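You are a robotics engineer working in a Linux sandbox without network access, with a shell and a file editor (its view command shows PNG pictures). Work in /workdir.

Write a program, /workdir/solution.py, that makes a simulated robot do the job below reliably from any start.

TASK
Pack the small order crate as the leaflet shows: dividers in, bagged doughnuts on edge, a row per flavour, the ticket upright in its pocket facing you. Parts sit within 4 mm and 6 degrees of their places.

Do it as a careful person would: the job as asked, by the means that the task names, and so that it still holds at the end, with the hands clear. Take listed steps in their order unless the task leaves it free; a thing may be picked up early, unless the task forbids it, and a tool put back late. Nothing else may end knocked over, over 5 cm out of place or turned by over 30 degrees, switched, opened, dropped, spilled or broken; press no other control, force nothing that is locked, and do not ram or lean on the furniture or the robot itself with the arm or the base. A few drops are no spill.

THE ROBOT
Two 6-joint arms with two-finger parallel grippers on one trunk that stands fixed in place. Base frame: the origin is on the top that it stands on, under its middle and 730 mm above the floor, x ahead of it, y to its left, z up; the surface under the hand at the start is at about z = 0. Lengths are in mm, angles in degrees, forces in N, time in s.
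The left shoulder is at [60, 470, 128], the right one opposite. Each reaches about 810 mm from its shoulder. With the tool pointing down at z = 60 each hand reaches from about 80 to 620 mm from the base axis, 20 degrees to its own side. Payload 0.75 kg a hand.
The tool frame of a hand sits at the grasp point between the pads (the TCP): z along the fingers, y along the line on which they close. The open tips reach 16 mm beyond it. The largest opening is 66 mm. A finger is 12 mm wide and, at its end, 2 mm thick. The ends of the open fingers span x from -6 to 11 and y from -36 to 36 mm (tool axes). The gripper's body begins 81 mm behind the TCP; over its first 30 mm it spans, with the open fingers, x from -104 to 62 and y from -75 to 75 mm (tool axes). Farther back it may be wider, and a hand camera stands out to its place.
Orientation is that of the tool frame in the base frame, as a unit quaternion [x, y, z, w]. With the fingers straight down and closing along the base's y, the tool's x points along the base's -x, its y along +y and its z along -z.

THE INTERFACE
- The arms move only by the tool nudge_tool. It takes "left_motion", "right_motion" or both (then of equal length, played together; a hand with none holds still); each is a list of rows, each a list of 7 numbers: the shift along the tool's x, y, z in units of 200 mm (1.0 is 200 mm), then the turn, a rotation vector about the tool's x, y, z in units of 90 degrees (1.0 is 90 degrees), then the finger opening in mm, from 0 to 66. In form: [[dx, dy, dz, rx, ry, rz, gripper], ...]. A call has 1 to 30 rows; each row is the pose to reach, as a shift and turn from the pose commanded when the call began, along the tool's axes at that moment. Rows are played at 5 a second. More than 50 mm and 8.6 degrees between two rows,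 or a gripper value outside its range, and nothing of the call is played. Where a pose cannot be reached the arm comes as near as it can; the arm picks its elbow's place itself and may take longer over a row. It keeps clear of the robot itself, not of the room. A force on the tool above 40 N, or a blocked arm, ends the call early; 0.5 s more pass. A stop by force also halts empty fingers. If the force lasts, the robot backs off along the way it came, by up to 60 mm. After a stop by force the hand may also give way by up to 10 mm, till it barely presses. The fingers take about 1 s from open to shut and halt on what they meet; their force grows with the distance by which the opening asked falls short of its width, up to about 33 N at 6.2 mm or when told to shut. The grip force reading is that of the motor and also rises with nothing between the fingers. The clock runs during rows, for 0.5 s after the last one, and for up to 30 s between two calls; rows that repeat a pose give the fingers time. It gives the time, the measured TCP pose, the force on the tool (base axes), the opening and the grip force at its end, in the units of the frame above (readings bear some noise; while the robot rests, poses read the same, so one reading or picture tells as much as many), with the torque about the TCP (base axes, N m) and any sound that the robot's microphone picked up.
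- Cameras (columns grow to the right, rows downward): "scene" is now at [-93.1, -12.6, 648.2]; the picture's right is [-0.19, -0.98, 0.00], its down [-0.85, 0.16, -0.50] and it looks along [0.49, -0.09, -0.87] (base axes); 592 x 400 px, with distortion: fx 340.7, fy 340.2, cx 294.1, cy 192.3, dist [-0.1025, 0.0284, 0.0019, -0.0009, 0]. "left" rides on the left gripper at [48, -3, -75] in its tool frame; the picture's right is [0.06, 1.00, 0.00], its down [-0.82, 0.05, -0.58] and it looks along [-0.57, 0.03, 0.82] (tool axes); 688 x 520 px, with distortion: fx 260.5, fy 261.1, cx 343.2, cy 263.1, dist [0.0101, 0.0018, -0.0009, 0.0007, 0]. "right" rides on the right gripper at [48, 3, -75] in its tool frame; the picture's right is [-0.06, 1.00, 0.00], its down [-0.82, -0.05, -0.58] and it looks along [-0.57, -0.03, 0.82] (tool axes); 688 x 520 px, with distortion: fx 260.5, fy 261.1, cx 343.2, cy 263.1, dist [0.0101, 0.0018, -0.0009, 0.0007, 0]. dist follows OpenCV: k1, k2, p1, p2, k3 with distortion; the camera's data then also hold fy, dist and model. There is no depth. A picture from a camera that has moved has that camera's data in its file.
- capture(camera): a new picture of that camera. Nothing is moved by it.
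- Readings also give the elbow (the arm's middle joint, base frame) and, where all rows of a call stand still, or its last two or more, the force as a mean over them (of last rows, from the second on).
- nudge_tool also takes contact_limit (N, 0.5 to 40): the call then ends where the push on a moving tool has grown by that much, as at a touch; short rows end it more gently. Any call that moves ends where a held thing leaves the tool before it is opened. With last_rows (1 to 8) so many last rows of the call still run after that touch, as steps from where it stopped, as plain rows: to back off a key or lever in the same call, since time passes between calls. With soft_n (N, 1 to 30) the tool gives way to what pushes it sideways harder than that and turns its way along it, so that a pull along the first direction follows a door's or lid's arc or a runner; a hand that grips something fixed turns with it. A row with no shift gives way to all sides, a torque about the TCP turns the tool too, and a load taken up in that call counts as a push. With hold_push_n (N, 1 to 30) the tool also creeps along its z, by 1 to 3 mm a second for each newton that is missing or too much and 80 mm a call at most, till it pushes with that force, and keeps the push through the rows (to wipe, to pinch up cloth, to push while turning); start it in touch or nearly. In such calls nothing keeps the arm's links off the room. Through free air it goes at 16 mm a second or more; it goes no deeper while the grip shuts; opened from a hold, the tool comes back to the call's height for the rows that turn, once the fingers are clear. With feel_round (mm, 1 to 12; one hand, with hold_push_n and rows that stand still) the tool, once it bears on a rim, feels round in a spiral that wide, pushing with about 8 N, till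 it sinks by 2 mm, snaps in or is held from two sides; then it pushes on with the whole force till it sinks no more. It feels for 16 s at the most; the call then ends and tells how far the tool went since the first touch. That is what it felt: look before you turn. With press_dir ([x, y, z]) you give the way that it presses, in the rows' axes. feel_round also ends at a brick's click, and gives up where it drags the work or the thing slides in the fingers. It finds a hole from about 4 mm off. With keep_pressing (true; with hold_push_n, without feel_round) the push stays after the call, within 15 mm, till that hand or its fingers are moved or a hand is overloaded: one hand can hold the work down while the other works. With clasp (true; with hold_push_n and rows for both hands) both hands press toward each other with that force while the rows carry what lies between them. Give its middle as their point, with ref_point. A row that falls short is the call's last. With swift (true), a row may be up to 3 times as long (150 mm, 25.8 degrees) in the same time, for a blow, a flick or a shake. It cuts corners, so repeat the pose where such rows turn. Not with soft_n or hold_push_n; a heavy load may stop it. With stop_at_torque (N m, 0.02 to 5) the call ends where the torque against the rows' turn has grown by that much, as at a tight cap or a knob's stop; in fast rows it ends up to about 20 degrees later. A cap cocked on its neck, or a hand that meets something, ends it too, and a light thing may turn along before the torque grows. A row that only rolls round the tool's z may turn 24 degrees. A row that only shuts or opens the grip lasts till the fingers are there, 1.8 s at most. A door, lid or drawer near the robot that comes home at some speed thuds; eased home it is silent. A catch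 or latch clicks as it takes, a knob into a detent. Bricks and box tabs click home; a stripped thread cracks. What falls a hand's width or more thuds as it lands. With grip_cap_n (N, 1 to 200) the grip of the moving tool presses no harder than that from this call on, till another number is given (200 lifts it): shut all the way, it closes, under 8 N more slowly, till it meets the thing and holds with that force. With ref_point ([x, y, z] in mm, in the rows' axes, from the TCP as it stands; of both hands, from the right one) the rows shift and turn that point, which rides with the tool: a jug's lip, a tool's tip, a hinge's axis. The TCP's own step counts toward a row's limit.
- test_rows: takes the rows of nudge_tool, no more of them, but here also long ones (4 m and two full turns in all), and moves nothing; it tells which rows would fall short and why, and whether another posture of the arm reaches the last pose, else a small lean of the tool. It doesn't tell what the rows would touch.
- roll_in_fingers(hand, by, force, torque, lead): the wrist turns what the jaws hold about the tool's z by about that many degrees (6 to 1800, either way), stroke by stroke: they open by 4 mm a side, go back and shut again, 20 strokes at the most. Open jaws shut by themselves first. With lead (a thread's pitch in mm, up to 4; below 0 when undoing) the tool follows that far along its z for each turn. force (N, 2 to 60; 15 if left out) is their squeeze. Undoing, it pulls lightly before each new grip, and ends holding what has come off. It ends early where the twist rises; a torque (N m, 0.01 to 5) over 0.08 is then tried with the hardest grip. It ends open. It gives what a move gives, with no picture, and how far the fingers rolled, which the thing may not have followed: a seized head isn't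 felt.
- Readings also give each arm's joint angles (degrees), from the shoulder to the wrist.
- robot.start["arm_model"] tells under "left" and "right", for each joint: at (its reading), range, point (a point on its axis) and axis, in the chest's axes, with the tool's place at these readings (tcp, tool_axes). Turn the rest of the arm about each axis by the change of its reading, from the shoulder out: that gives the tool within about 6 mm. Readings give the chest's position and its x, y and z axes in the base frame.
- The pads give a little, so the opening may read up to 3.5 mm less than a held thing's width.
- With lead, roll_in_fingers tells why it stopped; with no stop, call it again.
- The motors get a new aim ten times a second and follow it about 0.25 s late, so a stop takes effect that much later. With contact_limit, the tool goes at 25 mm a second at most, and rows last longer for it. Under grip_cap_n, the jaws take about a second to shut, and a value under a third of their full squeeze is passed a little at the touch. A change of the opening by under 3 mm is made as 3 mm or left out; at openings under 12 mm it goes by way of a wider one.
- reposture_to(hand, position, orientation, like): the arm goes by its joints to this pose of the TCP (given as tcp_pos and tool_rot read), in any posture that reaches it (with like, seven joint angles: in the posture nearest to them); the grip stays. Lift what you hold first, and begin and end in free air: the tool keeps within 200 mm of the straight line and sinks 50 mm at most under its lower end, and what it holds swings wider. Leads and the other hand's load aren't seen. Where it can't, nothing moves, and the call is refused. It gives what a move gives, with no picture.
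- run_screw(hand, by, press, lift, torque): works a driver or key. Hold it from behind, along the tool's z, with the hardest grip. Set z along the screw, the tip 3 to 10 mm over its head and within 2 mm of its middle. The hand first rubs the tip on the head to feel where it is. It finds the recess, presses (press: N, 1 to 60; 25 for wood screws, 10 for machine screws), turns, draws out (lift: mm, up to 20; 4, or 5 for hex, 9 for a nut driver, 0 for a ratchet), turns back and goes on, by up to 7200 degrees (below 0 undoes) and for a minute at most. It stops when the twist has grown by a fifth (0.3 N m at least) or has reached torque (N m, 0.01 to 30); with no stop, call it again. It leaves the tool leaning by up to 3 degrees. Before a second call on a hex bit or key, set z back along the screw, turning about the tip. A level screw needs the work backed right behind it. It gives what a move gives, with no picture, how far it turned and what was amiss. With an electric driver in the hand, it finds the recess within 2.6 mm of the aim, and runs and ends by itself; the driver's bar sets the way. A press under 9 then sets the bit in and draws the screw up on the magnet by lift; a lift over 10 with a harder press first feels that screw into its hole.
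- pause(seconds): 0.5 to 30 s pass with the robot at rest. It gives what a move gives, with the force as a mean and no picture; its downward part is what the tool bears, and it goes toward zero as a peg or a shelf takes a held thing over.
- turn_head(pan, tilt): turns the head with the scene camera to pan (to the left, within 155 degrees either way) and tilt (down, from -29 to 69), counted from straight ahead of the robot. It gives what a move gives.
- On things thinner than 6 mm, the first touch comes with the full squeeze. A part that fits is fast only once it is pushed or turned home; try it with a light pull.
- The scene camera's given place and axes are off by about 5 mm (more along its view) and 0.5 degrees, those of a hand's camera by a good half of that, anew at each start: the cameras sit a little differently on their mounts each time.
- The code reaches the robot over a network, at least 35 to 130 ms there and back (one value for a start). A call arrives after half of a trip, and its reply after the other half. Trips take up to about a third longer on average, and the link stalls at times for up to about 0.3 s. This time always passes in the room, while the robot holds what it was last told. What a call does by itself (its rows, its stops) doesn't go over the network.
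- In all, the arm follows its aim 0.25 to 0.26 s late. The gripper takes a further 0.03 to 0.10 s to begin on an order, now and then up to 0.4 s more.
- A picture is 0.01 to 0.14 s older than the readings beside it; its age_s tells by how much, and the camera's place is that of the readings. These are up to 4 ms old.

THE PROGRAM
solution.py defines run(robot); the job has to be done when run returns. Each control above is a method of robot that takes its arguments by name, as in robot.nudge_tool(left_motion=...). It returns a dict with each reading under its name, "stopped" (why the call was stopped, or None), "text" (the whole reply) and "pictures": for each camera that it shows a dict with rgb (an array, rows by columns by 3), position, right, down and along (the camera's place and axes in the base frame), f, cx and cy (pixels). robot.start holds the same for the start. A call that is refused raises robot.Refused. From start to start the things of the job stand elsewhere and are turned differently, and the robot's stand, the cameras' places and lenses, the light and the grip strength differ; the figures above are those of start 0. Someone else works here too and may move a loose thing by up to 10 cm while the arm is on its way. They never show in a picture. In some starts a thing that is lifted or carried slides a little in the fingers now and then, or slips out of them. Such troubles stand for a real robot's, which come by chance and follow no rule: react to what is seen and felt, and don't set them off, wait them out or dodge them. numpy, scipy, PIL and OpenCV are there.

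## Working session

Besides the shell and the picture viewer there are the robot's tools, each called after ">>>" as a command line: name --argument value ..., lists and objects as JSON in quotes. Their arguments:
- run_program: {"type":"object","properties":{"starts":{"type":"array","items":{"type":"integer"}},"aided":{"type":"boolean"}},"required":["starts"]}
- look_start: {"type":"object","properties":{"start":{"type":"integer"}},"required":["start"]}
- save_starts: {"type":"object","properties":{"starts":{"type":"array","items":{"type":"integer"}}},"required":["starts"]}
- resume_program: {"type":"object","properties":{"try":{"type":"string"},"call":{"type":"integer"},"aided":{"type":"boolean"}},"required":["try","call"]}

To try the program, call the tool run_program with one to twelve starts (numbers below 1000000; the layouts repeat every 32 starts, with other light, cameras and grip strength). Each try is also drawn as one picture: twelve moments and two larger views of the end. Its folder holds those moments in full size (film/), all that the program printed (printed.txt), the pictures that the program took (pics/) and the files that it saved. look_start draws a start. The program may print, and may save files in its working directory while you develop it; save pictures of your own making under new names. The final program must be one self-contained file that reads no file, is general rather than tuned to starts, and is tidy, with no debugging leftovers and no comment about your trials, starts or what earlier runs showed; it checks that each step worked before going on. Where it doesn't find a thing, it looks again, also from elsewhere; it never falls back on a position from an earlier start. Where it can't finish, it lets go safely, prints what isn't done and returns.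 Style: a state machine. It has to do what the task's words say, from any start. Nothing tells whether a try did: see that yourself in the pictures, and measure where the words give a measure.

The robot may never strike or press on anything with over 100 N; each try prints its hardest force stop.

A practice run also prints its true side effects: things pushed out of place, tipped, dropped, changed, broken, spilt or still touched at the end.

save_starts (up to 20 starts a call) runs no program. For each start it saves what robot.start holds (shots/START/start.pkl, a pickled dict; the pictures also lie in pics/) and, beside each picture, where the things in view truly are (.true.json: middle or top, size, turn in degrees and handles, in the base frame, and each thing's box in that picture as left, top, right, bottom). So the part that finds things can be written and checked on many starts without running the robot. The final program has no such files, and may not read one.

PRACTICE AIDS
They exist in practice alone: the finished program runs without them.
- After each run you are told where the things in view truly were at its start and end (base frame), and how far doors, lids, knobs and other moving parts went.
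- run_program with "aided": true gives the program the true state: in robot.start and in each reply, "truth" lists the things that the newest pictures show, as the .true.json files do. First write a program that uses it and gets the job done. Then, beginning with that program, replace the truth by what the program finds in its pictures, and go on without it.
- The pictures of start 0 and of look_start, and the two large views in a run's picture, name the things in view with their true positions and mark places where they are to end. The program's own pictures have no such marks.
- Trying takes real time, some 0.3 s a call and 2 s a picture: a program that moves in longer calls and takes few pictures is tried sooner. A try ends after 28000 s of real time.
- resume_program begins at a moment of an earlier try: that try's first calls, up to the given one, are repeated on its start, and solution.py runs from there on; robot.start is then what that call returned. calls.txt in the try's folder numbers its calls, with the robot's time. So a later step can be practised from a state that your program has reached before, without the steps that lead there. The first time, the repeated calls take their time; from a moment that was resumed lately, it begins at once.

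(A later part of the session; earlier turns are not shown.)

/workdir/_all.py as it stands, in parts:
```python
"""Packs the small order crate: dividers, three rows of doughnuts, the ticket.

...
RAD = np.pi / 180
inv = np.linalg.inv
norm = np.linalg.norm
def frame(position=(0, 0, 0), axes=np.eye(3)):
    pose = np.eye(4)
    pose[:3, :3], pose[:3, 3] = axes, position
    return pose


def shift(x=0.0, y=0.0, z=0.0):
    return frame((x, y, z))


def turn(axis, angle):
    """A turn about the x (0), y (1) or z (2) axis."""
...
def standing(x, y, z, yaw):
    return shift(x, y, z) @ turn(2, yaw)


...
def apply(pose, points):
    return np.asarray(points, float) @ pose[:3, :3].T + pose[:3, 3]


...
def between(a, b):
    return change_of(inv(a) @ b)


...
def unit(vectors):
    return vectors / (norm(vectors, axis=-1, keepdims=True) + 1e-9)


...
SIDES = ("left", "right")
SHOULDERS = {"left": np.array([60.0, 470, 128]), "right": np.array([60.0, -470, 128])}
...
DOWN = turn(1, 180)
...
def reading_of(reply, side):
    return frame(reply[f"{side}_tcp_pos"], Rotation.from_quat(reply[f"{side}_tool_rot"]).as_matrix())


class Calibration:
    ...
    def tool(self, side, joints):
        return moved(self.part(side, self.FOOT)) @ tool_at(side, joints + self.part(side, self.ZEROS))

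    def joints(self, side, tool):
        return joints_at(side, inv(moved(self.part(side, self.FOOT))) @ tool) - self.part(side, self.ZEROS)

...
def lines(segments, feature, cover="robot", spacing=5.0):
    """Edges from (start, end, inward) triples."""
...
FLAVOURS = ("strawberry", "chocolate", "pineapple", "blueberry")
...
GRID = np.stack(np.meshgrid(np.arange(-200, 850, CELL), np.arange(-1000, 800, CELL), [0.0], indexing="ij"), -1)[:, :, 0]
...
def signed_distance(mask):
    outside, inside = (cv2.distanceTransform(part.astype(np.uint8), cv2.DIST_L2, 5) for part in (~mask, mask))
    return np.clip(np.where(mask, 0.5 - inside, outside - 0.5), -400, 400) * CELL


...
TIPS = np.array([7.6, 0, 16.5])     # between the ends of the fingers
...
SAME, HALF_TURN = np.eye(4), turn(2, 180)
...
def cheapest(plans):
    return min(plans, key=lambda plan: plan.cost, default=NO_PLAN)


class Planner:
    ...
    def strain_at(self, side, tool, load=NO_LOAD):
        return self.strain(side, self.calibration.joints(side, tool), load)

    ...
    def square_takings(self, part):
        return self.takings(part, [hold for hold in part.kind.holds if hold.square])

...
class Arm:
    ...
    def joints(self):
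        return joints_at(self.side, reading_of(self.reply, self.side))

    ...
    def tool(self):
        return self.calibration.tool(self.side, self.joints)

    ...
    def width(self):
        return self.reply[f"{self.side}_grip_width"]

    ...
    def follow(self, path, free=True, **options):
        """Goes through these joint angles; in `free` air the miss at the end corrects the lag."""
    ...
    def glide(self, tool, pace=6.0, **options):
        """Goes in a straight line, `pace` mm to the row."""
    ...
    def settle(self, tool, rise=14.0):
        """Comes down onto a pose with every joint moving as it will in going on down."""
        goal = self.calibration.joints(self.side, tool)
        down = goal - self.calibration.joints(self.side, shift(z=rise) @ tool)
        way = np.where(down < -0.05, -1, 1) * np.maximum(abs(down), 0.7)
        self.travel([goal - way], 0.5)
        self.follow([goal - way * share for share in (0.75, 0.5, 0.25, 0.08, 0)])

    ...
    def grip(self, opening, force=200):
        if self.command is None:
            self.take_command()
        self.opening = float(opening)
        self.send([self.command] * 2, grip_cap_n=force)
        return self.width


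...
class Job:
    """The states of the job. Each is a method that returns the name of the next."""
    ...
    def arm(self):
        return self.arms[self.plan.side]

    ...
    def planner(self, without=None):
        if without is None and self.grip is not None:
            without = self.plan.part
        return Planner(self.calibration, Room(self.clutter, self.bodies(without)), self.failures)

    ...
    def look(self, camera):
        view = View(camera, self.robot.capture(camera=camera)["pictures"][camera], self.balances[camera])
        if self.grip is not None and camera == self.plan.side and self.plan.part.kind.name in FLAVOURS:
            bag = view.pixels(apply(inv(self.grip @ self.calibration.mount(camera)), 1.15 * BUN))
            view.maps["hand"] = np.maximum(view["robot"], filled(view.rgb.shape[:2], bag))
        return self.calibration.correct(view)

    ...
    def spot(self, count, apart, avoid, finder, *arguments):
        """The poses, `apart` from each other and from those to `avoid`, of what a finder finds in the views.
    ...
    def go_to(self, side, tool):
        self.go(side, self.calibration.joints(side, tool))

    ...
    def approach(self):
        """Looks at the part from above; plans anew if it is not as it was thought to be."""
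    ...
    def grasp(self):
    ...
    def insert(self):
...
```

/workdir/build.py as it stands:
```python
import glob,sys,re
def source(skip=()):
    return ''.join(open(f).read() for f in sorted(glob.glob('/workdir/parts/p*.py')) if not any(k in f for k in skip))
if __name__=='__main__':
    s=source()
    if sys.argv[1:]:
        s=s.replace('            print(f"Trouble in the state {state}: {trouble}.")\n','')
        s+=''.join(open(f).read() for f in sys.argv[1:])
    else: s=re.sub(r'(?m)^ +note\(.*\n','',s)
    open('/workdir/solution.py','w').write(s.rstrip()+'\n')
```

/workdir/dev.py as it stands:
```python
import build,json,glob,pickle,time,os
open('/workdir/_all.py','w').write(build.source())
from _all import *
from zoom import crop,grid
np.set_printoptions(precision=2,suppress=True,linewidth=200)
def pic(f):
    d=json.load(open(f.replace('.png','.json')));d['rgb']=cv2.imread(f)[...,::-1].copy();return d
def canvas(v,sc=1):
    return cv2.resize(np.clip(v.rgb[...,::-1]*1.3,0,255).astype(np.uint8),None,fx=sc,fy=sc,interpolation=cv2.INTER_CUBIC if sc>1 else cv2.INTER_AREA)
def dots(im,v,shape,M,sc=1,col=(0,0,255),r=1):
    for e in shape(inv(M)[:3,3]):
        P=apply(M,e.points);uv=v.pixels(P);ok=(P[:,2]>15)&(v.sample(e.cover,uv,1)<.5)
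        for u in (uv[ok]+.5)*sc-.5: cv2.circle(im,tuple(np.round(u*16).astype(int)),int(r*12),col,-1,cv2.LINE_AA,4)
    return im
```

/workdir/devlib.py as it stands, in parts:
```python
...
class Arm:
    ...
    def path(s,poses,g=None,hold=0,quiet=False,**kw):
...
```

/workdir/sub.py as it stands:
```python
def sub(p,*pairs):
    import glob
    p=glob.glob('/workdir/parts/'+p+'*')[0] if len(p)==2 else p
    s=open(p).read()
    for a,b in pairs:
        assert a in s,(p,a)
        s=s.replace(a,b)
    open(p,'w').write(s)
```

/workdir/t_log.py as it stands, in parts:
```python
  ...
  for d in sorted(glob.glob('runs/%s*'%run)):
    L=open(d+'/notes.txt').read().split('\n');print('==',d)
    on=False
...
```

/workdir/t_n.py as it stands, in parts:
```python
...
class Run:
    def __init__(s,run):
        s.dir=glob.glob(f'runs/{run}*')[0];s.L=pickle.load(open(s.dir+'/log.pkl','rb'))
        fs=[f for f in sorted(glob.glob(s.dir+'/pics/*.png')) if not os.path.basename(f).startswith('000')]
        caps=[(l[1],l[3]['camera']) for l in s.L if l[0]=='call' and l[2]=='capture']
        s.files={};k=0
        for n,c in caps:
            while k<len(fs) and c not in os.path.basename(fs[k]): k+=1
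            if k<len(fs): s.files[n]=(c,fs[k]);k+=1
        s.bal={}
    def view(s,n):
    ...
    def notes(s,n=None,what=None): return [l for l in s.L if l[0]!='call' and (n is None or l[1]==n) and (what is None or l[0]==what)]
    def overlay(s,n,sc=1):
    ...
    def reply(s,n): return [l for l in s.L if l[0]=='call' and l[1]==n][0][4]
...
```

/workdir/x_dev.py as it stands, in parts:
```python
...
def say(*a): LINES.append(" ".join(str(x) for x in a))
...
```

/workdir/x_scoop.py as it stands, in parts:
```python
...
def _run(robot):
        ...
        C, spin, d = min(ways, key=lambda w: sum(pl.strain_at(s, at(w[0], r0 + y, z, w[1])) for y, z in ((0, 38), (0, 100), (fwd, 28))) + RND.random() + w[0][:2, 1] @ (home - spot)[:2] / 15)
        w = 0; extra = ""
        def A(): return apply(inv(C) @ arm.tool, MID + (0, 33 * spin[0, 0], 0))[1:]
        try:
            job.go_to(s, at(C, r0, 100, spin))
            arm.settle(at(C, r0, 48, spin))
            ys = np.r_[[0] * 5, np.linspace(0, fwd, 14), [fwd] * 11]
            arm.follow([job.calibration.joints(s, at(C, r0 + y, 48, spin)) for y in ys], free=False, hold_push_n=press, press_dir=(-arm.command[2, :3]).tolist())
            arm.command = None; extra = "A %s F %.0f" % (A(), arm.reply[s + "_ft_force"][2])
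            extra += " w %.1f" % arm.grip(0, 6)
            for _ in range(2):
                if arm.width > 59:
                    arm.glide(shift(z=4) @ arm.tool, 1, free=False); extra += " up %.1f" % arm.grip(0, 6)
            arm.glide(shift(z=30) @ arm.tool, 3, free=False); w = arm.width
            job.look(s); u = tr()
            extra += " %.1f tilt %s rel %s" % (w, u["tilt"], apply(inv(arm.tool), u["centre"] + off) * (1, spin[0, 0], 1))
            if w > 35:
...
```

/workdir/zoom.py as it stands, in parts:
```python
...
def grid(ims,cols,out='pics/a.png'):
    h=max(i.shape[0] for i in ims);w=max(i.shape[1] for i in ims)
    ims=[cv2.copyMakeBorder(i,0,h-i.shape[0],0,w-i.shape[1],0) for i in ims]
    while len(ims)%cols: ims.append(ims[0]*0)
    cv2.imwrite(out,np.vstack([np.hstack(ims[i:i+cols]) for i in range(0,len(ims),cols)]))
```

View /workdir/pics/a.png

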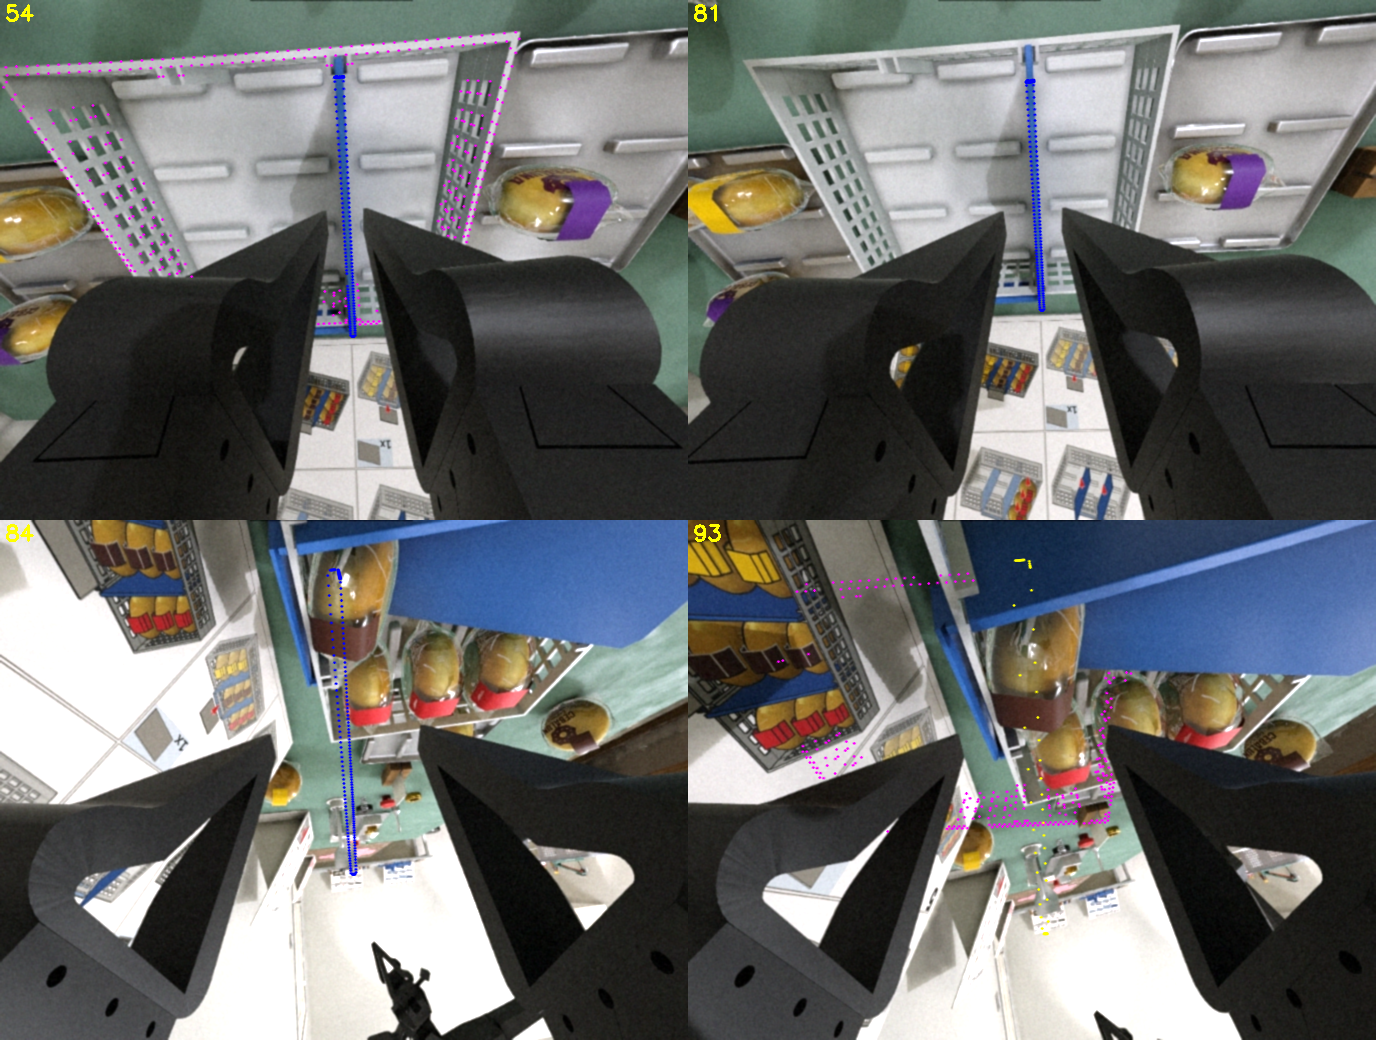

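```bash
cd /workdir && export OMP_NUM_THREADS=1 OPENBLAS_NUM_THREADS=1 && ls runs/035_start11/pics | wc -l && ls runs/035_start11/pics | grep png | tr '\n' ' ' | cut -c1-900; cat > /tmp/z.py <<'E'
import sys;sys.path.insert(0,'/workdir')
from t_n import *
R=Run('035_start11');ims=[]
for n,(x,y) in ((54,(340,70)),(81,(342,65))):
    v=R.view(n);o=R.overlay(n,6)
    c=lambda im:im[(y-35)*6:(y+35)*6,(x-30)*6:(x+30)*6]
    ims+=[c(canvas(v,6)),c(o),c(cv2.cvtColor(cv2.resize((v['blue']*255).astype(np.uint8),None,fx=6,fy=6),cv2.COLOR_GRAY2BGR))]
    l=[l for l in R.notes(n) if l[0] in('check','part')][0];print(apply(inv(l[5][0]),v.pose[:3,3]),l[5][2:], between(l[6],l[5][0]))
    for k in range(-20,21,4): print(v.rgb[y+k,x].round(),end=' ')
    print()
grid(ims,3)
E
python /tmp/z.py
```

```text
548
000_left.png 000_right.png 000_scene.png 009_scene.png 011_scene.png 013_scene.png 016_right.png 018_right.png 021_right.png 026_left.png 028_left.png 031_left.png 035_right.png 039_right.png 052_right.png 060_right.png 068_right.png 071_right.png 074_right.png 085_right.png 090_right.png 097_right.png 099_right.png 1001_right.png 1004_right.png 1010_scene.png 1012_scene.png 1014_scene.png 1016_scene.png 1018_scene.png 1020_scene.png 1022_scene.png 1024_left.png 1026_left.png 1029_left.png 1031_left.png 1034_left.png 1036_left.png 103_right.png 1040_right.png 1042_right.png 1045_right.png 1047_right.png 1050_right.png 1052_right.png 1056_right.png 1058_right.png 1060_right.png 1064_left.png 1067_left.png 1079_right.png 1081_right.png 1083_right.png 1085_right.png 1088_right.png 1101_scene.png 1103_scene.png 1105_scene.png 1107_scene.png 1109_scene.png 1111_scene.png 1113_scene.png 1115_l
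[-93.48   1.28 186.94] (np.float64(0.7209343054687692), np.float64(0.7209343054687692)) [ 7.35 -0.71 -0.   -0.   -0.   -0.05]
[160. 158. 163.] [140. 144. 155.] [ 57.  82. 127.] [ 48.  81. 132.] [ 46.  80. 133.] [ 43.  80. 133.] [ 39.  74. 128.] [ 36.  72. 127.] [ 35.  73. 126.] [ 35.  72. 126.] [ 33.  71. 126.] 
[-95.57   1.83 221.19] (np.float64(0.7195298666591046), np.float64(0.7324751737814507)) [ 9.28  0.58 -0.01  0.    0.    0.04]
[ 93. 113. 151.] [ 63.  93. 144.] [ 68.  99. 152.] [ 65.  99. 154.] [ 60.  93. 151.] [ 56.  90. 147.] [ 52.  88. 145.] [ 48.  85. 140.] [ 48.  82. 141.] [ 39.  78. 132.] [ 38.  77. 132.] 
```

View /workdir/pics/a.png

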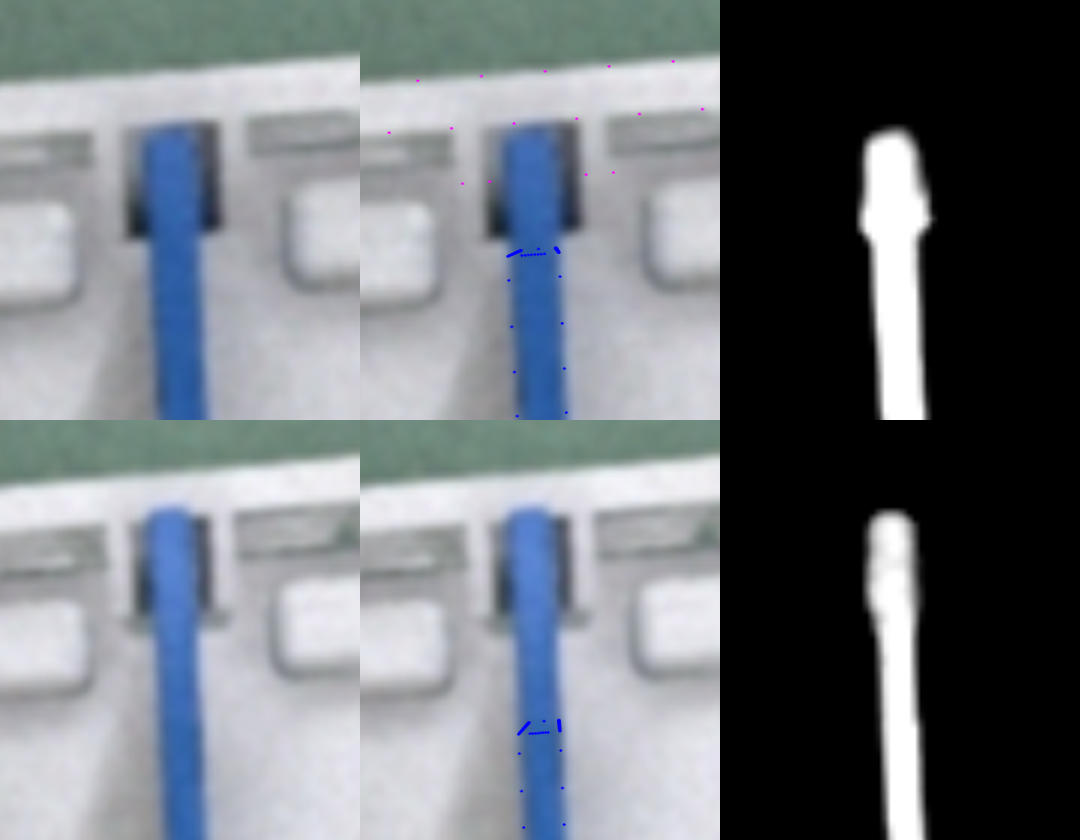

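```bash
cd /workdir && export OMP_NUM_THREADS=1 OPENBLAS_NUM_THREADS=1 && sed -i "s/fs=\[f for f in sorted(glob.glob(s.dir+'\/pics\/\*.png'))/fs=[f for f in sorted(glob.glob(s.dir+'\/pics\/*.png'),key=lambda f:int(os.path.basename(f).split('_')[0]))/" t_n.py && cat > t_sco.py <<'E'
from t_n import *
import re
for run in sys.argv[1].split(','):
    R=Run(run);L=open(R.dir+'/notes.txt').read().split('\n')
    for l in L:
        m=re.match(r'\[(\d+)\] stroke',l)
        if not m: continue
        n=int(m.group(1));print(run,l)
        side='right' if 'right' in [x for x in L if ' plan ' in x and int(x[1:x.index(']')])<n][-1].split(']')[2][:8] else 'left'
        for k in range(n-1,n+4):
            r=R.reply(k);T=reading_of(r,side);name=[x[2] for x in R.L if x[0]=='call' and x[1]==k][0]
            t=min((t for t in r.get('truth',[]) if 'doughnut' in t['name']),key=lambda t:norm(t['centre']-T[:3,3]),default=None)
            if k==n-1: c0=np.array(t['centre']);way=unit(T[:3,2]*(1,1,0));T0=T
            tips=apply(T,[TIPS+(0,s*r[side+'_grip_width']/2,0) for s in(1,-1)]);tips=tips[np.argsort(-tips@way)]
            print('   ',name[:6],'w',r[side+'_grip_width'],'far',np.array([(tips[0]-c0)@way,tips[0,2]]).round(),'near',np.array([(tips[1]-c0)@way,tips[1,2]]).round(),'F',np.round(r[side+'_ft_force']),'tilt',t and ('truth' in r and (t['tilt'],round((t['centre']-c0)@way),t['centre'][2])))
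E
python t_sco.py 035_start8,035_start2 | sed 's/np.float64//g' | cut -c1-130
```

```text
035_start8 [185] stroke [ 6.1 17.4 30.7 -0.  -1.1 -0. ]
    nudge_ w 66.1 far [14. 53.] near [-42.  26.] F [0. 1. 1.] tilt (90, 0, 21.0)
    nudge_ w 65.8 far [43. 32.] near [-14.   5.] F [2. 3. 3.] tilt (69, 8, 27.0)
    repost w 65.8 far [43. 32.] near [-14.   5.] F [-0.  0. -0.] tilt (69, 8, 27.0)
    nudge_ w 64.4 far [42. 32.] near [-13.   6.] F [-0. -1.  0.] tilt (68, 8, 27.0)
    nudge_ w 64.0 far [42. 32.] near [-13.   6.] F [-0. -0.  0.] tilt (68, 8, 27.0)
035_start8 [204] stroke [-4.7 22.3 33.3 -0.2 -1.3  0. ]
    nudge_ w 66.1 far [18. 52.] near [-44.  28.] F [ 1. -0.  2.] tilt (90, 0, 21.0)
    nudge_ w 66.1 far [49. 29.] near [-13.   4.] F [1. 0. 4.] tilt (68, 10, 27.0)
    repost w 66.1 far [49. 28.] near [-13.   4.] F [ 0. -1.  1.] tilt (68, 9, 27.0)
    nudge_ w 65.5 far [49. 28.] near [-12.   4.] F [ 0.  0. -0.] tilt (68, 9, 27.0)
    nudge_ w 66.1 far [49. 28.] near [-13.   4.] F [0. 0. 0.] tilt (68, 9, 27.0)
035_start8 [223] stroke [-2.9 20.8 32.3  0.1 -1.6 -0.5]
    nudge_ w 66.1 far [17. 52.] near [-45.  28.] F [-0.  0.  2.] tilt (90, 0, 21.0)
    nudge_ w 66.1 far [47. 29.] near [-14.   5.] F [0. 0. 2.] tilt (67, 8, 27.0)
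    repost w 66.1 far [47. 29.] near [-14.   5.] F [-0. -0.  0.] tilt (67, 8, 27.0)
    nudge_ w 64.8 far [47. 29.] near [-13.   5.] F [0. 0. 2.] tilt (66, 9, 27.0)
    nudge_ w 66.1 far [48. 29.] near [-14.   5.] F [ 0. -0. -0.] tilt (67, 9, 27.0)
035_start8 [242] stroke [-3.  21.2 31.4  0.2 -1.5 -0.3]
    nudge_ w 66.1 far [17. 52.] near [-45.  28.] F [0. 1. 2.] tilt (90, 0, 21.0)
    nudge_ w 66.1 far [47. 30.] near [-15.   6.] F [-0. -0.  2.] tilt (67, 9, 27.0)
    repost w 66.1 far [47. 29.] near [-14.   6.] F [-0.  0. -0.] tilt (67, 8, 27.0)
    nudge_ w 65.5 far [47. 29.] near [-14.   6.] F [ 0. -0.  0.] tilt (67, 9, 27.0)
    nudge_ w 66.1 far [47. 30.] near [-14.   6.] F [-0.  1. -1.] tilt (67, 9, 27.0)
035_start8 [261] stroke [  2.5 -20.   33.3  -0.7   1.3  -0.6]
    nudge_ w 66.1 far [18. 53.] near [-44.  28.] F [0. 0. 2.] tilt (90, 0, 21.0)
    nudge_ w 66.1 far [47. 28.] near [-14.   5.] F [-0. -0.  2.] tilt (66, 8, 27.0)
    repost w 66.1 far [47. 27.] near [-14.   4.] F [-1. -0.  1.] tilt (66, 8, 27.0)
    nudge_ w 65.1 far [47. 27.] near [-14.   4.] F [0. 1. 0.] tilt (66, 7, 27.0)
    nudge_ w 66.1 far [47. 27.] near [-15.   4.] F [ 0.  0. -0.] tilt (66, 7, 27.0)
035_start8 [281] stroke [-5.5 22.6 33.2 -0.2 -1.  -0.1]
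    nudge_ w 66.1 far [18. 53.] near [-43.  29.] F [ 0. -0.  0.] tilt (90, 0, 21.0)
    nudge_ w 66.1 far [49. 29.] near [-12.   5.] F [-1.  1.  4.] tilt (68, 10, 27.0)
    repost w 66.1 far [50. 29.] near [-12.   4.] F [-0. -1.  0.] tilt (67, 10, 27.0)
    nudge_ w 65.1 far [49. 29.] near [-11.   5.] F [-1.  0.  0.] tilt (67, 10, 27.0)
    nudge_ w 66.1 far [49. 29.] near [-12.   5.] F [-0.  1. -0.] tilt (68, 10, 27.0)
035_start8 [300] stroke [ 4.2 16.9 20.2  0.4 -1.2 -0.3]
    nudge_ w 66.1 far [ 4. 54.] near [-44.  11.] F [0. 1. 1.] tilt (90, 0, 21.0)
    nudge_ w 65.8 far [31. 50.] near [-17.   8.] F [5. 3. 5.] tilt (90, 13, 21.0)
    repost w 65.8 far [31. 50.] near [-17.   8.] F [-0. -1. -1.] tilt (90, 13, 21.0)
    nudge_ w 61.2 far [29. 49.] near [-15.   9.] F [ 1. -1.  1.] tilt (89, 15, 21.0)
    nudge_ w 66.1 far [30. 50.] near [-17.   8.] F [ 0. -0. -1.] tilt (90, 15, 21.0)
035_start8 [319] stroke [-3.1 20.8 33.  -0.3 -1.4 -0.1]
    nudge_ w 66.1 far [17. 53.] near [-45.  28.] F [-0.  0.  2.] tilt (90, 0, 21.0)
    nudge_ w 65.8 far [47. 29.] near [-14.   4.] F [ 1. -1. 12.] tilt (67, 8, 27.0)
    repost w 66.1 far [47. 29.] near [-14.   4.] F [ 1. -0. -1.] tilt (67, 8, 27.0)
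    nudge_ w 65.1 far [47. 29.] near [-13.   5.] F [ 0. -1.  0.] tilt (67, 8, 27.0)
    nudge_ w 66.1 far [47. 29.] near [-14.   5.] F [ 0.  1. -0.] tilt (67, 8, 27.0)
035_start8 [338] stroke [  1.9 -20.2  33.1   0.2   1.5  -0.8]
    nudge_ w 66.1 far [17. 53.] near [-44.  29.] F [ 0. -0.  2.] tilt (90, 0, 21.0)
    nudge_ w 65.8 far [48. 29.] near [-13.   5.] F [ 1. -1.  8.] tilt (67, 9, 27.0)
    repost w 66.1 far [48. 29.] near [-13.   5.] F [ 0. -0. -0.] tilt (67, 9, 27.0)
    nudge_ w 56.0 far [44. 27.] near [-8.  7.] F [-0. -1. -0.] tilt (54, 8, 31.0)
    nudge_ w 55.3 far [43. 64.] near [-8. 43.] F [-1.  0. -3.] tilt (53, 8, 67.0)
035_start8 [657] stroke [-1.9 20.9 34.8 -0.3 -0.4  0.1]
    nudge_ w 66.1 far [13. 48.] near [-50.  27.] F [1. 0. 1.] tilt (90, 0, 21.0)
    nudge_ w 65.8 far [45. 21.] near [-17.   0.] F [1. 2. 5.] tilt (67, 7, 27.0)
    repost w 65.8 far [45. 21.] near [-17.   0.] F [ 2. -1. -0.] tilt (67, 7, 27.0)
    nudge_ w 56.7 far [40. 20.] near [-13.   2.] F [-0.  0.  1.] tilt (56, 5, 30.0)
    nudge_ w 56.3 far [39. 54.] near [-14.  36.] F [ 0. -1. -3.] tilt (55, 4, 65.0)
035_start2 [423] stroke [-1.1 21.7 36.  -0.1 -0.2 -0. ]
    nudge_ w 66.0 far [18. 48.] near [-43.  25.] F [-0. -0.  2.] tilt (90, 0, 21.0)
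    nudge_ w 66.0 far [50. 21.] near [-12.  -2.] F [ 0. -3.  6.] tilt (66, 9, 27.0)
    repost w 66.0 far [49. 21.] near [-13.  -2.] F [ 0. -1.  1.] tilt (67, 9, 27.0)
    nudge_ w 53.2 far [43. 19.] near [-6.  0.] F [ 0.  0. -0.] tilt (49, 8, 33.0)
    nudge_ w 40.8 far [39. 42.] near [ 1. 27.] F [-1.  1.  0.] tilt (18, 17, 38.0)
035_start2 [472] stroke [ -0.3 -21.1  32.2   0.3   0.1   0.3]
    nudge_ w 65.8 far [ 7. 46.] near [-56.  26.] F [-0. -2.  1.] tilt (90, 0, 21.0)
    nudge_ w 65.8 far [38. 22.] near [-25.   2.] F [0. 6. 6.] tilt (64, 6, 28.0)
    repost w 65.8 far [37. 22.] near [-25.   2.] F [-1.  2. -1.] tilt (65, 6, 28.0)
    nudge_ w 41.0 far [27. 19.] near [-12.   7.] F [ 0.  0. -0.] tilt (27, 4, 38.0)
    repost w 40.8 far [26. 19.] near [-13.   7.] F [-1.  2. -0.] tilt (27, 3, 38.0)
```

```bash
cd /workdir
python - <<'E'
from sub import sub
sub('p3',('''    return lines(np.stack([start, end, unit(middle - (start + end) / 2)], 1), feature, cover, spacing)
''','''    shortening = np.maximum(norm(np.cross(unit(end - start), unit(start + end - 2 * eye)), axis=1), 0.01)
    return lines(np.stack([start, end, unit(middle - (start + end) / 2)], 1), feature, cover, spacing / shortening)
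'''))
E
cat > x_scoop.py <<'E'
RND = np.random.default_rng(int(time.time()))
MID = np.array([7.6, 0, 16.5])
# roll, r0, press, forward, opening
VARIANTS = {"a": (20, 14, 4, 30, 60), "b": (20, 13, 4, 24, 58), "c": (16, 14, 4, 30, 60), "d": (20, 16, 4, 26, 63)}
def _run(robot):
    job, st = Job(robot), "start"
    while st != "choose": st = getattr(job, st)()
    D = [p for p in job.parts if p.kind.name in FLAVOURS[:3]]
    pl = job.planner()
    S = signed_distance(pl.room.heights > 0)
    stretch = np.minimum(*(abs(norm((GRID - SHOULDERS[s])[..., :2], axis=-1) - 380) for s in SIDES))
    k = np.unravel_index(np.argmax(np.minimum(S, 110) - stretch / 4 - 99 * ((GRID[..., 0] < 100) | (GRID[..., 1] > 280))), S.shape); spot = GRID[k]
    s = min(SIDES, key=lambda s: abs(norm((spot - SHOULDERS[s])[:2]) - 380)); arm = job.arms[s]
    plan = cheapest(w for p in D for w in pl.square_takings(p) if w.side == s)
    job.plan = plan._replace(goal=standing(*spot[:2], 36, 0)); p = plan.part; name = p.kind.name
    say("spot", spot, S[k], s, name)
    while job.approach() != "grasp": pass
    job.grasp()
    way = spot - SHOULDERS[s]; yaw0 = np.arctan2(way[1], way[0]) / RAD
    goal = min((shift(*spot[:2], 42) @ turn(2, yaw0 + yaw) @ turn(0, a) for yaw in (20, 200) for a in (30, -30)), key=lambda g: job.planner().strain_at(s, g @ job.grip))
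    job.go_to(s, shift(z=80) @ goal @ job.grip); arm.glide(goal @ job.grip); job.look(s)
    def tr(): return min([t for t in robot.truth if name in t["name"]], key=lambda t: norm(np.array(t["centre"][:2]) - arm.tool[:2, 3]))
    off = (arm.tool @ inv(job.grip))[:3, 3] - tr()["centre"]; say("off", off)
    arm.grip(66); job.grip = None; job.parts.remove(p); arm.glide(arm.tool @ shift(z=-80))
    home = spot.copy(); res = {v: "" for v in VARIANTS}
    for trial in range(32):
        v = list(VARIANTS)[trial % len(VARIANTS)]; roll, r0, press, fwd, op = VARIANTS[v]
        arm.opening = op
        job.go_to(s, shift(*home[:2], 130) @ turn(2, yaw0) @ DOWN)
        job.look(s); t = tr()
        if t["centre"][2] > 24 and t["tilt"] < 5:
            K = min((standing(*(t["centre"] + off)[:2], off[2], t["yaw"] + h) for h in (0, 180)), key=lambda K: K[:2, 1] @ (K[:2, 3] - spot[:2]))
            sp = min((0, 180), key=lambda a: job.planner().strain_at(s, K @ shift(0, 0, 80) @ turn(2, a) @ DOWN))
            job.go_to(s, K @ shift(0, 0, 130) @ turn(2, sp) @ DOWN)
            for y, z in ((0, 78), (28, 78), (28, 130)): arm.glide(K @ shift(0, y, z) @ turn(2, sp) @ DOWN, 5)
            job.look(s); t = tr()
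        if t["centre"][2] > 24 or norm(t["centre"][:2] - spot[:2]) > 130: print("not flat", t["centre"], t["tilt"]); break
        home = np.array(t["centre"])
        dy = RND.choice((-3, 0, 3))
        def at(C, y, z, spin): return C @ shift(0, y - op / 2 * np.cos(roll * RAD), z - op / 2 * np.sin(roll * RAD)) @ turn(0, roll) @ DOWN @ spin @ frame(-MID)
        pl = job.planner()
        ways = [(standing(*(t["centre"] + off)[:2], off[2], t["yaw"] + d) @ shift(0, dy, 0), spin, d) for d in (0, 180) for spin in (SAME, HALF_TURN)]
        C, spin, d = min(ways, key=lambda w: sum(pl.strain_at(s, at(w[0], r0 + y, z, w[1])) for y, z in ((0, 38), (0, 100), (fwd, 28))) + RND.random() + w[0][:2, 1] @ (home - spot)[:2] / 15)
        w = 0; extra = ""
        def A(): return apply(inv(C) @ arm.tool, MID + (0, arm.width / 2 * spin[0, 0], 0))[1:]
        def state(): u = tr(); return "%d/%.0f" % (90 - u["tilt"], apply(inv(C), u["centre"] + off)[1] + dy)
        try:
            job.go_to(s, at(C, r0, 100, spin))
            arm.settle(at(C, r0, 48, spin))
            ys = np.r_[[0] * 5, np.linspace(0, fwd, 14), [fwd] * 11]
            arm.follow([job.calibration.joints(s, at(C, r0 + y, 48, spin)) for y in ys], free=False, hold_push_n=press, press_dir=(-arm.command[2, :3]).tolist(), grip_cap_n=6)
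            arm.command = None; extra = "A %s F %.0f %s w %.0f" % (A(), arm.reply[s + "_ft_force"][2], state(), arm.width)
            extra += " | w %.1f %s" % (arm.grip(0, 6), state())
            arm.glide(shift(z=30) @ arm.tool, 3, free=False); w = arm.width
            u = tr()
            extra += " | %.1f tilt %s rel %s" % (w, u["tilt"], apply(inv(arm.tool), u["centre"] + off) * (1, spin[0, 0], 1))
            if w > 35:
                back = arm.tool; back[:2, 3] += spot[:2] - (u["centre"] + off)[:2]
                arm.glide(back, 8); arm.glide(shift(z=-20) @ back, 4, free=False); home = spot.copy()
        except Trouble as e: extra += " lost" if "left the" in str(e) else " " + str(e)[25:80]
        say("T", v, "dy %2d" % dy, "OK" if w > 35 else "--", extra); res[v] += "+" if w > 35 else "-"
        arm.grip(66); arm.glide(shift(z=20) @ arm.tool @ shift(z=-50), 8)
    print(res); robot.truth = None
E
python build.py x_dev.py x_scoop.py
```

```text
(no output)
```

>>> run_program --starts '[8,5]' --aided true

```text
start 8: the program ran to its end; ended at 304 s after 104 calls; force stops 0; side effects: none; picture: runs/036_start8/film.png
truly, at the start (base frame, mm): small order crate middle [300.0, -71.0, 37.0], turned -85.0 degrees; sealed strawberry doughnut middle [453.0, -75.0, 36.0], turned 91.0 degrees; sealed strawberry doughnut middle [474.0, 364.0, 36.0], turned 104.0 degrees; sealed strawberry doughnut middle [78.0, -221.0, 36.0], turned 141.0 degrees; sealed chocolate doughnut middle [131.0, 74.0, 36.0], turned -54.0 degrees; sealed chocolate doughnut middle [275.0, 418.0, 36.0], turned 45.0 degrees; sealed chocolate doughnut middle [189.0, -374.0, 36.0], turned 149.0 degrees; sealed pineapple doughnut middle [486.0, 201.0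, 36.0], turned -61.0 degrees; sealed pineapple doughnut middle [271.0, -275.0, 40.0], turned -90.0 degrees; sealed pineapple doughnut middle [328.0, -359.0, 40.0], turned -90.0 degrees; crate divider middle [372.0, -461.0, 46.0], turned -76.0 degrees; crate divider middle [382.0, -500.0, 46.0], turned -76.0 degrees; order ticket middle [262.0, 319.0, 39.0], turned -88.0 degrees; piston middle [448.0, 500.0, 62.0], turned -90.0 degrees; return spring middle [378.0, 500.0, 15.0], turned -90.0 degrees; plunger knob middle [316.0, 500.0, 15.0], turned -90.0 degrees
truly, at the end (base frame, mm): small order crate middle [300.0, -71.0, 37.0], turned -85.0 degrees; sealed strawberry doughnut middle [453.0, -75.0, 36.0], turned 91.0 degrees; sealed strawberry doughnut middle [474.0, 364.0, 36.0], turned 104.0 degrees; sealed strawberry doughnut middle [8.0, -193.0, 21.0], turned -77.0 degrees; sealed chocolate doughnut middle [131.0, 74.0, 36.0], turned -54.0 degrees; sealed chocolate doughnut middle [275.0, 418.0, 36.0], turned 45.0 degrees; sealed chocolate doughnut middle [189.0, -374.0, 36.0], turned 149.0 degrees; sealed pineapple doughnut middle [486.0, 201.0, 36.0], turned -61.0 degrees; sealed pineapple doughnut middle [271.0, -275.0, 40.0], turned -90.0 degrees; sealed pineapple doughnut middle [328.0, -359.0, 40.0], turned -90.0 degrees; crate divider middle [372.0, -461.0, 46.0], turned -76.0 degrees; crate divider middle [382.0, -500.0, 46.0], turned -76.0 degrees; order ticket middle [262.0, 319.0, 39.0], turned -88.0 degrees; piston middle [448.0, 500.0, 62.0], turned -90.0 degrees; pump barrel middle [448.0, 580.0, 38.0], turned -90.0 degrees; return spring middle [378.0, 500.0, 15.0], turned -90.0 degrees
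not flat [8.0, -193.0, 21.0] 90
{'a': '--', 'b': '-', 'c': '-', 'd': '-'}
cpu 36

start 5: the program ran to its end; ended at 1107 s after 427 calls; force stops 0; side effects: none; picture: runs/036_start5/film.png
truly, at the start (base frame, mm): small order crate middle [337.0, -84.0, 37.0], turned 84.0 degrees; sealed strawberry doughnut middle [390.0, 172.0, 40.0], turned 83.0 degrees; sealed strawberry doughnut middle [83.0, 161.0, 36.0], turned 62.0 degrees; sealed strawberry doughnut middle [85.0, -305.0, 36.0], turned -73.0 degrees; sealed chocolate doughnut middle [271.0, 219.0, 40.0], turned -90.0 degrees; sealed chocolate doughnut middle [480.0, 190.0, 36.0], turned 16.0 degrees; sealed chocolate doughnut middle [349.0, -361.0, 40.0], turned -91.0 degrees; sealed pineapple doughnut middle [293.0, 419.0, 36.0], turned 22.0 degrees; sealed pineapple doughnut middle [350.0, -277.0, 40.0], turned -91.0 degrees; sealed pineapple doughnut middle [121.0, -168.0, 36.0], turned -29.0 degrees; crate divider middle [322.0, -484.0, 46.0], turned -106.0 degrees; crate divider middle [311.0, -523.0, 46.0], turned -106.0 degrees; order ticket middle [398.0, 344.0, 39.0], turned -92.0 degrees; piston middle [448.0, 500.0, 62.0], turned -90.0 degrees; return spring middle [378.0, 500.0, 15.0], turned -90.0 degrees; plunger knob middle [316.0, 500.0, 15.0], turned -90.0 degrees
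truly, at the end (base frame, mm): small order crate middle [337.0, -84.0, 37.0], turned 84.0 degrees; sealed strawberry doughnut middle [390.0, 172.0, 40.0], turned 83.0 degrees; sealed strawberry doughnut middle [84.0, 38.0, 21.0], turned -70.0 degrees; sealed strawberry doughnut middle [85.0, -305.0, 36.0], turned -73.0 degrees; sealed chocolate doughnut middle [271.0, 219.0, 40.0], turned -90.0 degrees; sealed chocolate doughnut middle [480.0, 190.0, 36.0], turned 16.0 degrees; sealed chocolate doughnut middle [349.0, -361.0, 40.0], turned -91.0 degrees; sealed pineapple doughnut middle [350.0, -277.0, 40.0], turned -91.0 degrees; sealed pineapple doughnut middle [121.0, -168.0, 36.0], turned -29.0 degrees; crate divider middle [322.0, -484.0, 46.0], turned -106.0 degrees; crate divider middle [311.0, -523.0, 46.0], turned -106.0 degrees; sealed blueberry doughnut middle [328.0, 135.0, 40.0], turned -90.0 degrees; ribbed steel tray middle [328.0, 177.0, 8.0], turned -90.0 degrees; sealed blueberry doughnut middle [463.0, -363.0, 40.0], turned -91.0 degrees; divider holder middle [317.0, -503.0, 13.0], turned -106.0 degrees; ribbed steel tray middle [407.0, -320.0, 8.0], turned -91.0 degrees
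{'a': '++++-+++', 'b': '--------', 'c': '---+----', 'd': '-++++++-'}
cpu 40
```

```bash
cd /workdir && for d in runs/036*; do echo $d; grep '^T \|^off' $d/notes.txt | sort -s -k2,4 | cut -c1-120; done
```

```text
runs/036_start5
off [-1.4  1.2  0.6]
T a dy  0 OK A [45.9 28.7] F 4 30/13 w 60 | w 56.8 35/12 | 56.8 tilt 55 rel [11.3 -1.   2. ]
T a dy  0 OK A [43.8 24.3] F 2 32/9 w 60 | w 55.4 38/9 | 54.1 tilt 49 rel [ 9.  -1.  -0.9]
T a dy  0 OK A [43.1 23.9] F 2 34/9 w 58 | w 56.1 37/9 | 53.4 tilt 47 rel [ 6.7 -1.7  1.6]
T a dy  3 -- A [42.7 40.4] F 5 10/26 w 60 | w 55.1 9/28 | 18.4 tilt 90 rel [12.9  1.5 59.1]
T a dy -3 OK A [46.1 24.8] F 3 31/8 w 60 | w 55.8 37/8 | 53.4 tilt 48 rel [12.5 -0.7  1.2]
T a dy -3 OK A [45.8 30.1] F 4 30/10 w 60 | w 56.8 35/9 | 56.8 tilt 55 rel [ 6.6 -1.2  4.5]
T a dy -3 OK A [44.8 30.9] F 3 30/10 w 60 | w 56.8 35/9 | 56.8 tilt 55 rel [ 6.  -0.3  5.5]
T a dy -3 OK A [44.9 32.5] F 2 30/11 w 60 | w 56.8 35/10 | 56.8 tilt 54 rel [ 6.5 -0.9  7.9]
T b dy  0 -- A [38.4 37.2] F 6 30/13 w 58 | w 57.1 31/13 lost
T b dy  0 -- A [35.1 41.4] F 5 12/18 w 58 | w 50.0 7/19 | 16.0 tilt 90 rel [ 4.2  1.5 61.4]
T b dy  0 -- A [38.6 36.5] F 6 30/12 w 58 | w 56.8 31/13 lost
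T b dy  3 -- A [36.2 40.5] F 7 8/22 w 58 | w 50.7 6/23 | 11.2 tilt 90 rel [15.9  1.  62.9]
T b dy  3 -- A [36.1 40.8] F 5 6/21 w 58 | w 50.3 9/23 | 12.9 tilt 90 rel [15.9  1.7 61.7]
T b dy  3 -- A [35.8 40.6] F 6 10/21 w 58 | w 49.0 7/23 | 6.5 tilt 90 rel [13.2  2.3 63.5]
T b dy  3 -- A [35.4 40.8] F 6 7/19 w 58 | w 50.3 6/23 | 13.3 tilt 90 rel [ 3.   0.3 62.7]
T b dy -3 -- A [40.2 38.2] F 6 27/13 w 58 | w 56.4 29/14 lost
T c dy  0 -- A [43.6 40.2] F 4 15/23 w 60 | w 54.7 17/25 | 12.2 tilt 90 rel [19.3  1.4 62.7]
T c dy  0 -- A [44.  40.2] F 6 16/23 w 60 | w 52.4 14/25 | 16.3 tilt 90 rel [16.9  0.4 62.8]
T c dy  0 OK A [44.5 29.8] F 2 37/13 w 59 | w 56.8 39/13 | 56.8 tilt 51 rel [10.9 -0.1  5.8]
T c dy  0 -- A [43.8 39.6] F 6 -17/23 w 60 | w 55.8 -18/25 | 16.7 tilt 90 rel [19.3  2.5 59.9]
T c dy  3 -- A [42.9 40.3] F 6 12/24 w 60 | w 49.6 14/28 | 2.7 tilt 90 rel [17.4  2.3 64.2]
T c dy  3 -- A [28.9 40.7] F 5 10/9 w 61 | w 54.7 13/9 | 20.4 tilt 90 rel [  5.7 -13.4  59.1]
T c dy  3 -- A [44.9 39.9] F 4 -8/26 w 60 | w 52.4 -12/29 | 16.7 tilt 90 rel [ 0.7  0.1 62.9]
T c dy  3 -- A [43.6 40.2] F 5 12/25 w 60 | w 53.7 15/28 | 10.5 tilt 90 rel [13.5  4.1 63.5]
T d dy  0 -- A [42.2 22. ] F 12 28/5 w 63 | w 53.4 40/4 lost
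T d dy  0 OK A [40.9 21.2] F 9 29/3 w 63 | w 52.4 43/1 | 52.4 tilt 47 rel [ 5.5 -1.1 -7.5]
T d dy  0 OK A [42.5 22. ] F 5 -28/5 w 63 | w 53.4 -40/3 | 53.4 tilt 130 rel [11.3 -2.5 -6.2]
T d dy  3 OK A [41.3 21.2] F 6 29/7 w 63 | w 52.4 42/6 | 52.4 tilt 48 rel [10.2 -1.2 -7.8]
T d dy  3 -- A [38.7 40.2] F 5 11/20 w 64 | w 59.2 11/20 | 21.1 tilt 90 rel [22.5 -7.7 57. ]
T d dy -3 OK A [42.3 27.2] F 1 29/5 w 62 | w 56.8 35/4 | 54.1 tilt 48 rel [ 5.2 -0.4  4.5]
T d dy -3 OK A [43.  22.3] F 3 28/2 w 63 | w 53.7 39/1 | 53.0 tilt 50 rel [12.4 -1.4 -6.7]
T d dy -3 OK A [41.8 22.6] F 2 28/2 w 63 | w 52.7 42/0 | 52.7 tilt 48 rel [11.7 -0.6 -6.3]
runs/036_start8
off [-2.1  0.   0.1]
T a dy -3 -- A [42.6 41.3] F 6 2/20 w 60 | w 52.8 5/22 | 15.7 tilt 90 rel [ 6.2  1.7 62.3]
T a dy -3 -- A [43.1 22.4] F 1 0/-36 w 60 | w 0.0 0/-36 | 0.0 tilt 90 rel [-67.3 -51.8  18.1]
T b dy -3 -- A [38.3 38. ] F 6 30/11 w 58 | w 57.0 30/11 lost
T c dy  0 -- A [42.4 41. ] F 7 10/22 w 60 | w 56.0 12/24 | 18.5 tilt 90 rel [13.6  0.9 61.2]
T d dy  0 -- A [41.3 41.5] F 6 10/20 w 63 | w 59.5 12/22 | 22.4 tilt 90 rel [ 5.8 -0.  60. ]
```

```bash
cd /workdir && python - <<'E'
from sub import sub
sub('x_scoop.py',('''VARIANTS = {"a": (20, 14, 4, 30, 60), "b": (20, 13, 4, 24, 58), "c": (16, 14, 4, 30, 60), "d": (20, 16, 4, 26, 63)}''',
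'''VARIANTS = {"a": (20, 15, 22, 60, 34), "b": (20, 15, 17, 60, 34), "c": (20, 15, 23, 57, 36), "d": (24, 15, 22, 60, 34)}'''),
('roll, r0, press, fwd, op = VARIANTS[v]','roll, r0, f1, op2, fwd = VARIANTS[v]; op = 66; press = 4'),
('''            ys = np.r_[[0] * 5, np.linspace(0, fwd, 14), [fwd] * 11]
''','''            ys = np.r_[[0] * 4, np.linspace(0, f1, 9), [f1] * 4, np.linspace(f1, fwd, 6), [fwd] * 7]
            rows0 = arm.rows
            arm.rows = lambda poses: [r[:6] + [66 if k < 14 else op2] for k, r in enumerate(rows0(poses))]
'''),
('arm.command = None; extra =','del arm.rows; arm.opening = op2; arm.command = None; extra ='),
('''        say("T", v,''','''        arm.__dict__.pop("rows", None)
        say("T", v,'''),
("> 130: print","> 170: print"))
E
python build.py x_dev.py x_scoop.py
```

```text
(no output)
```

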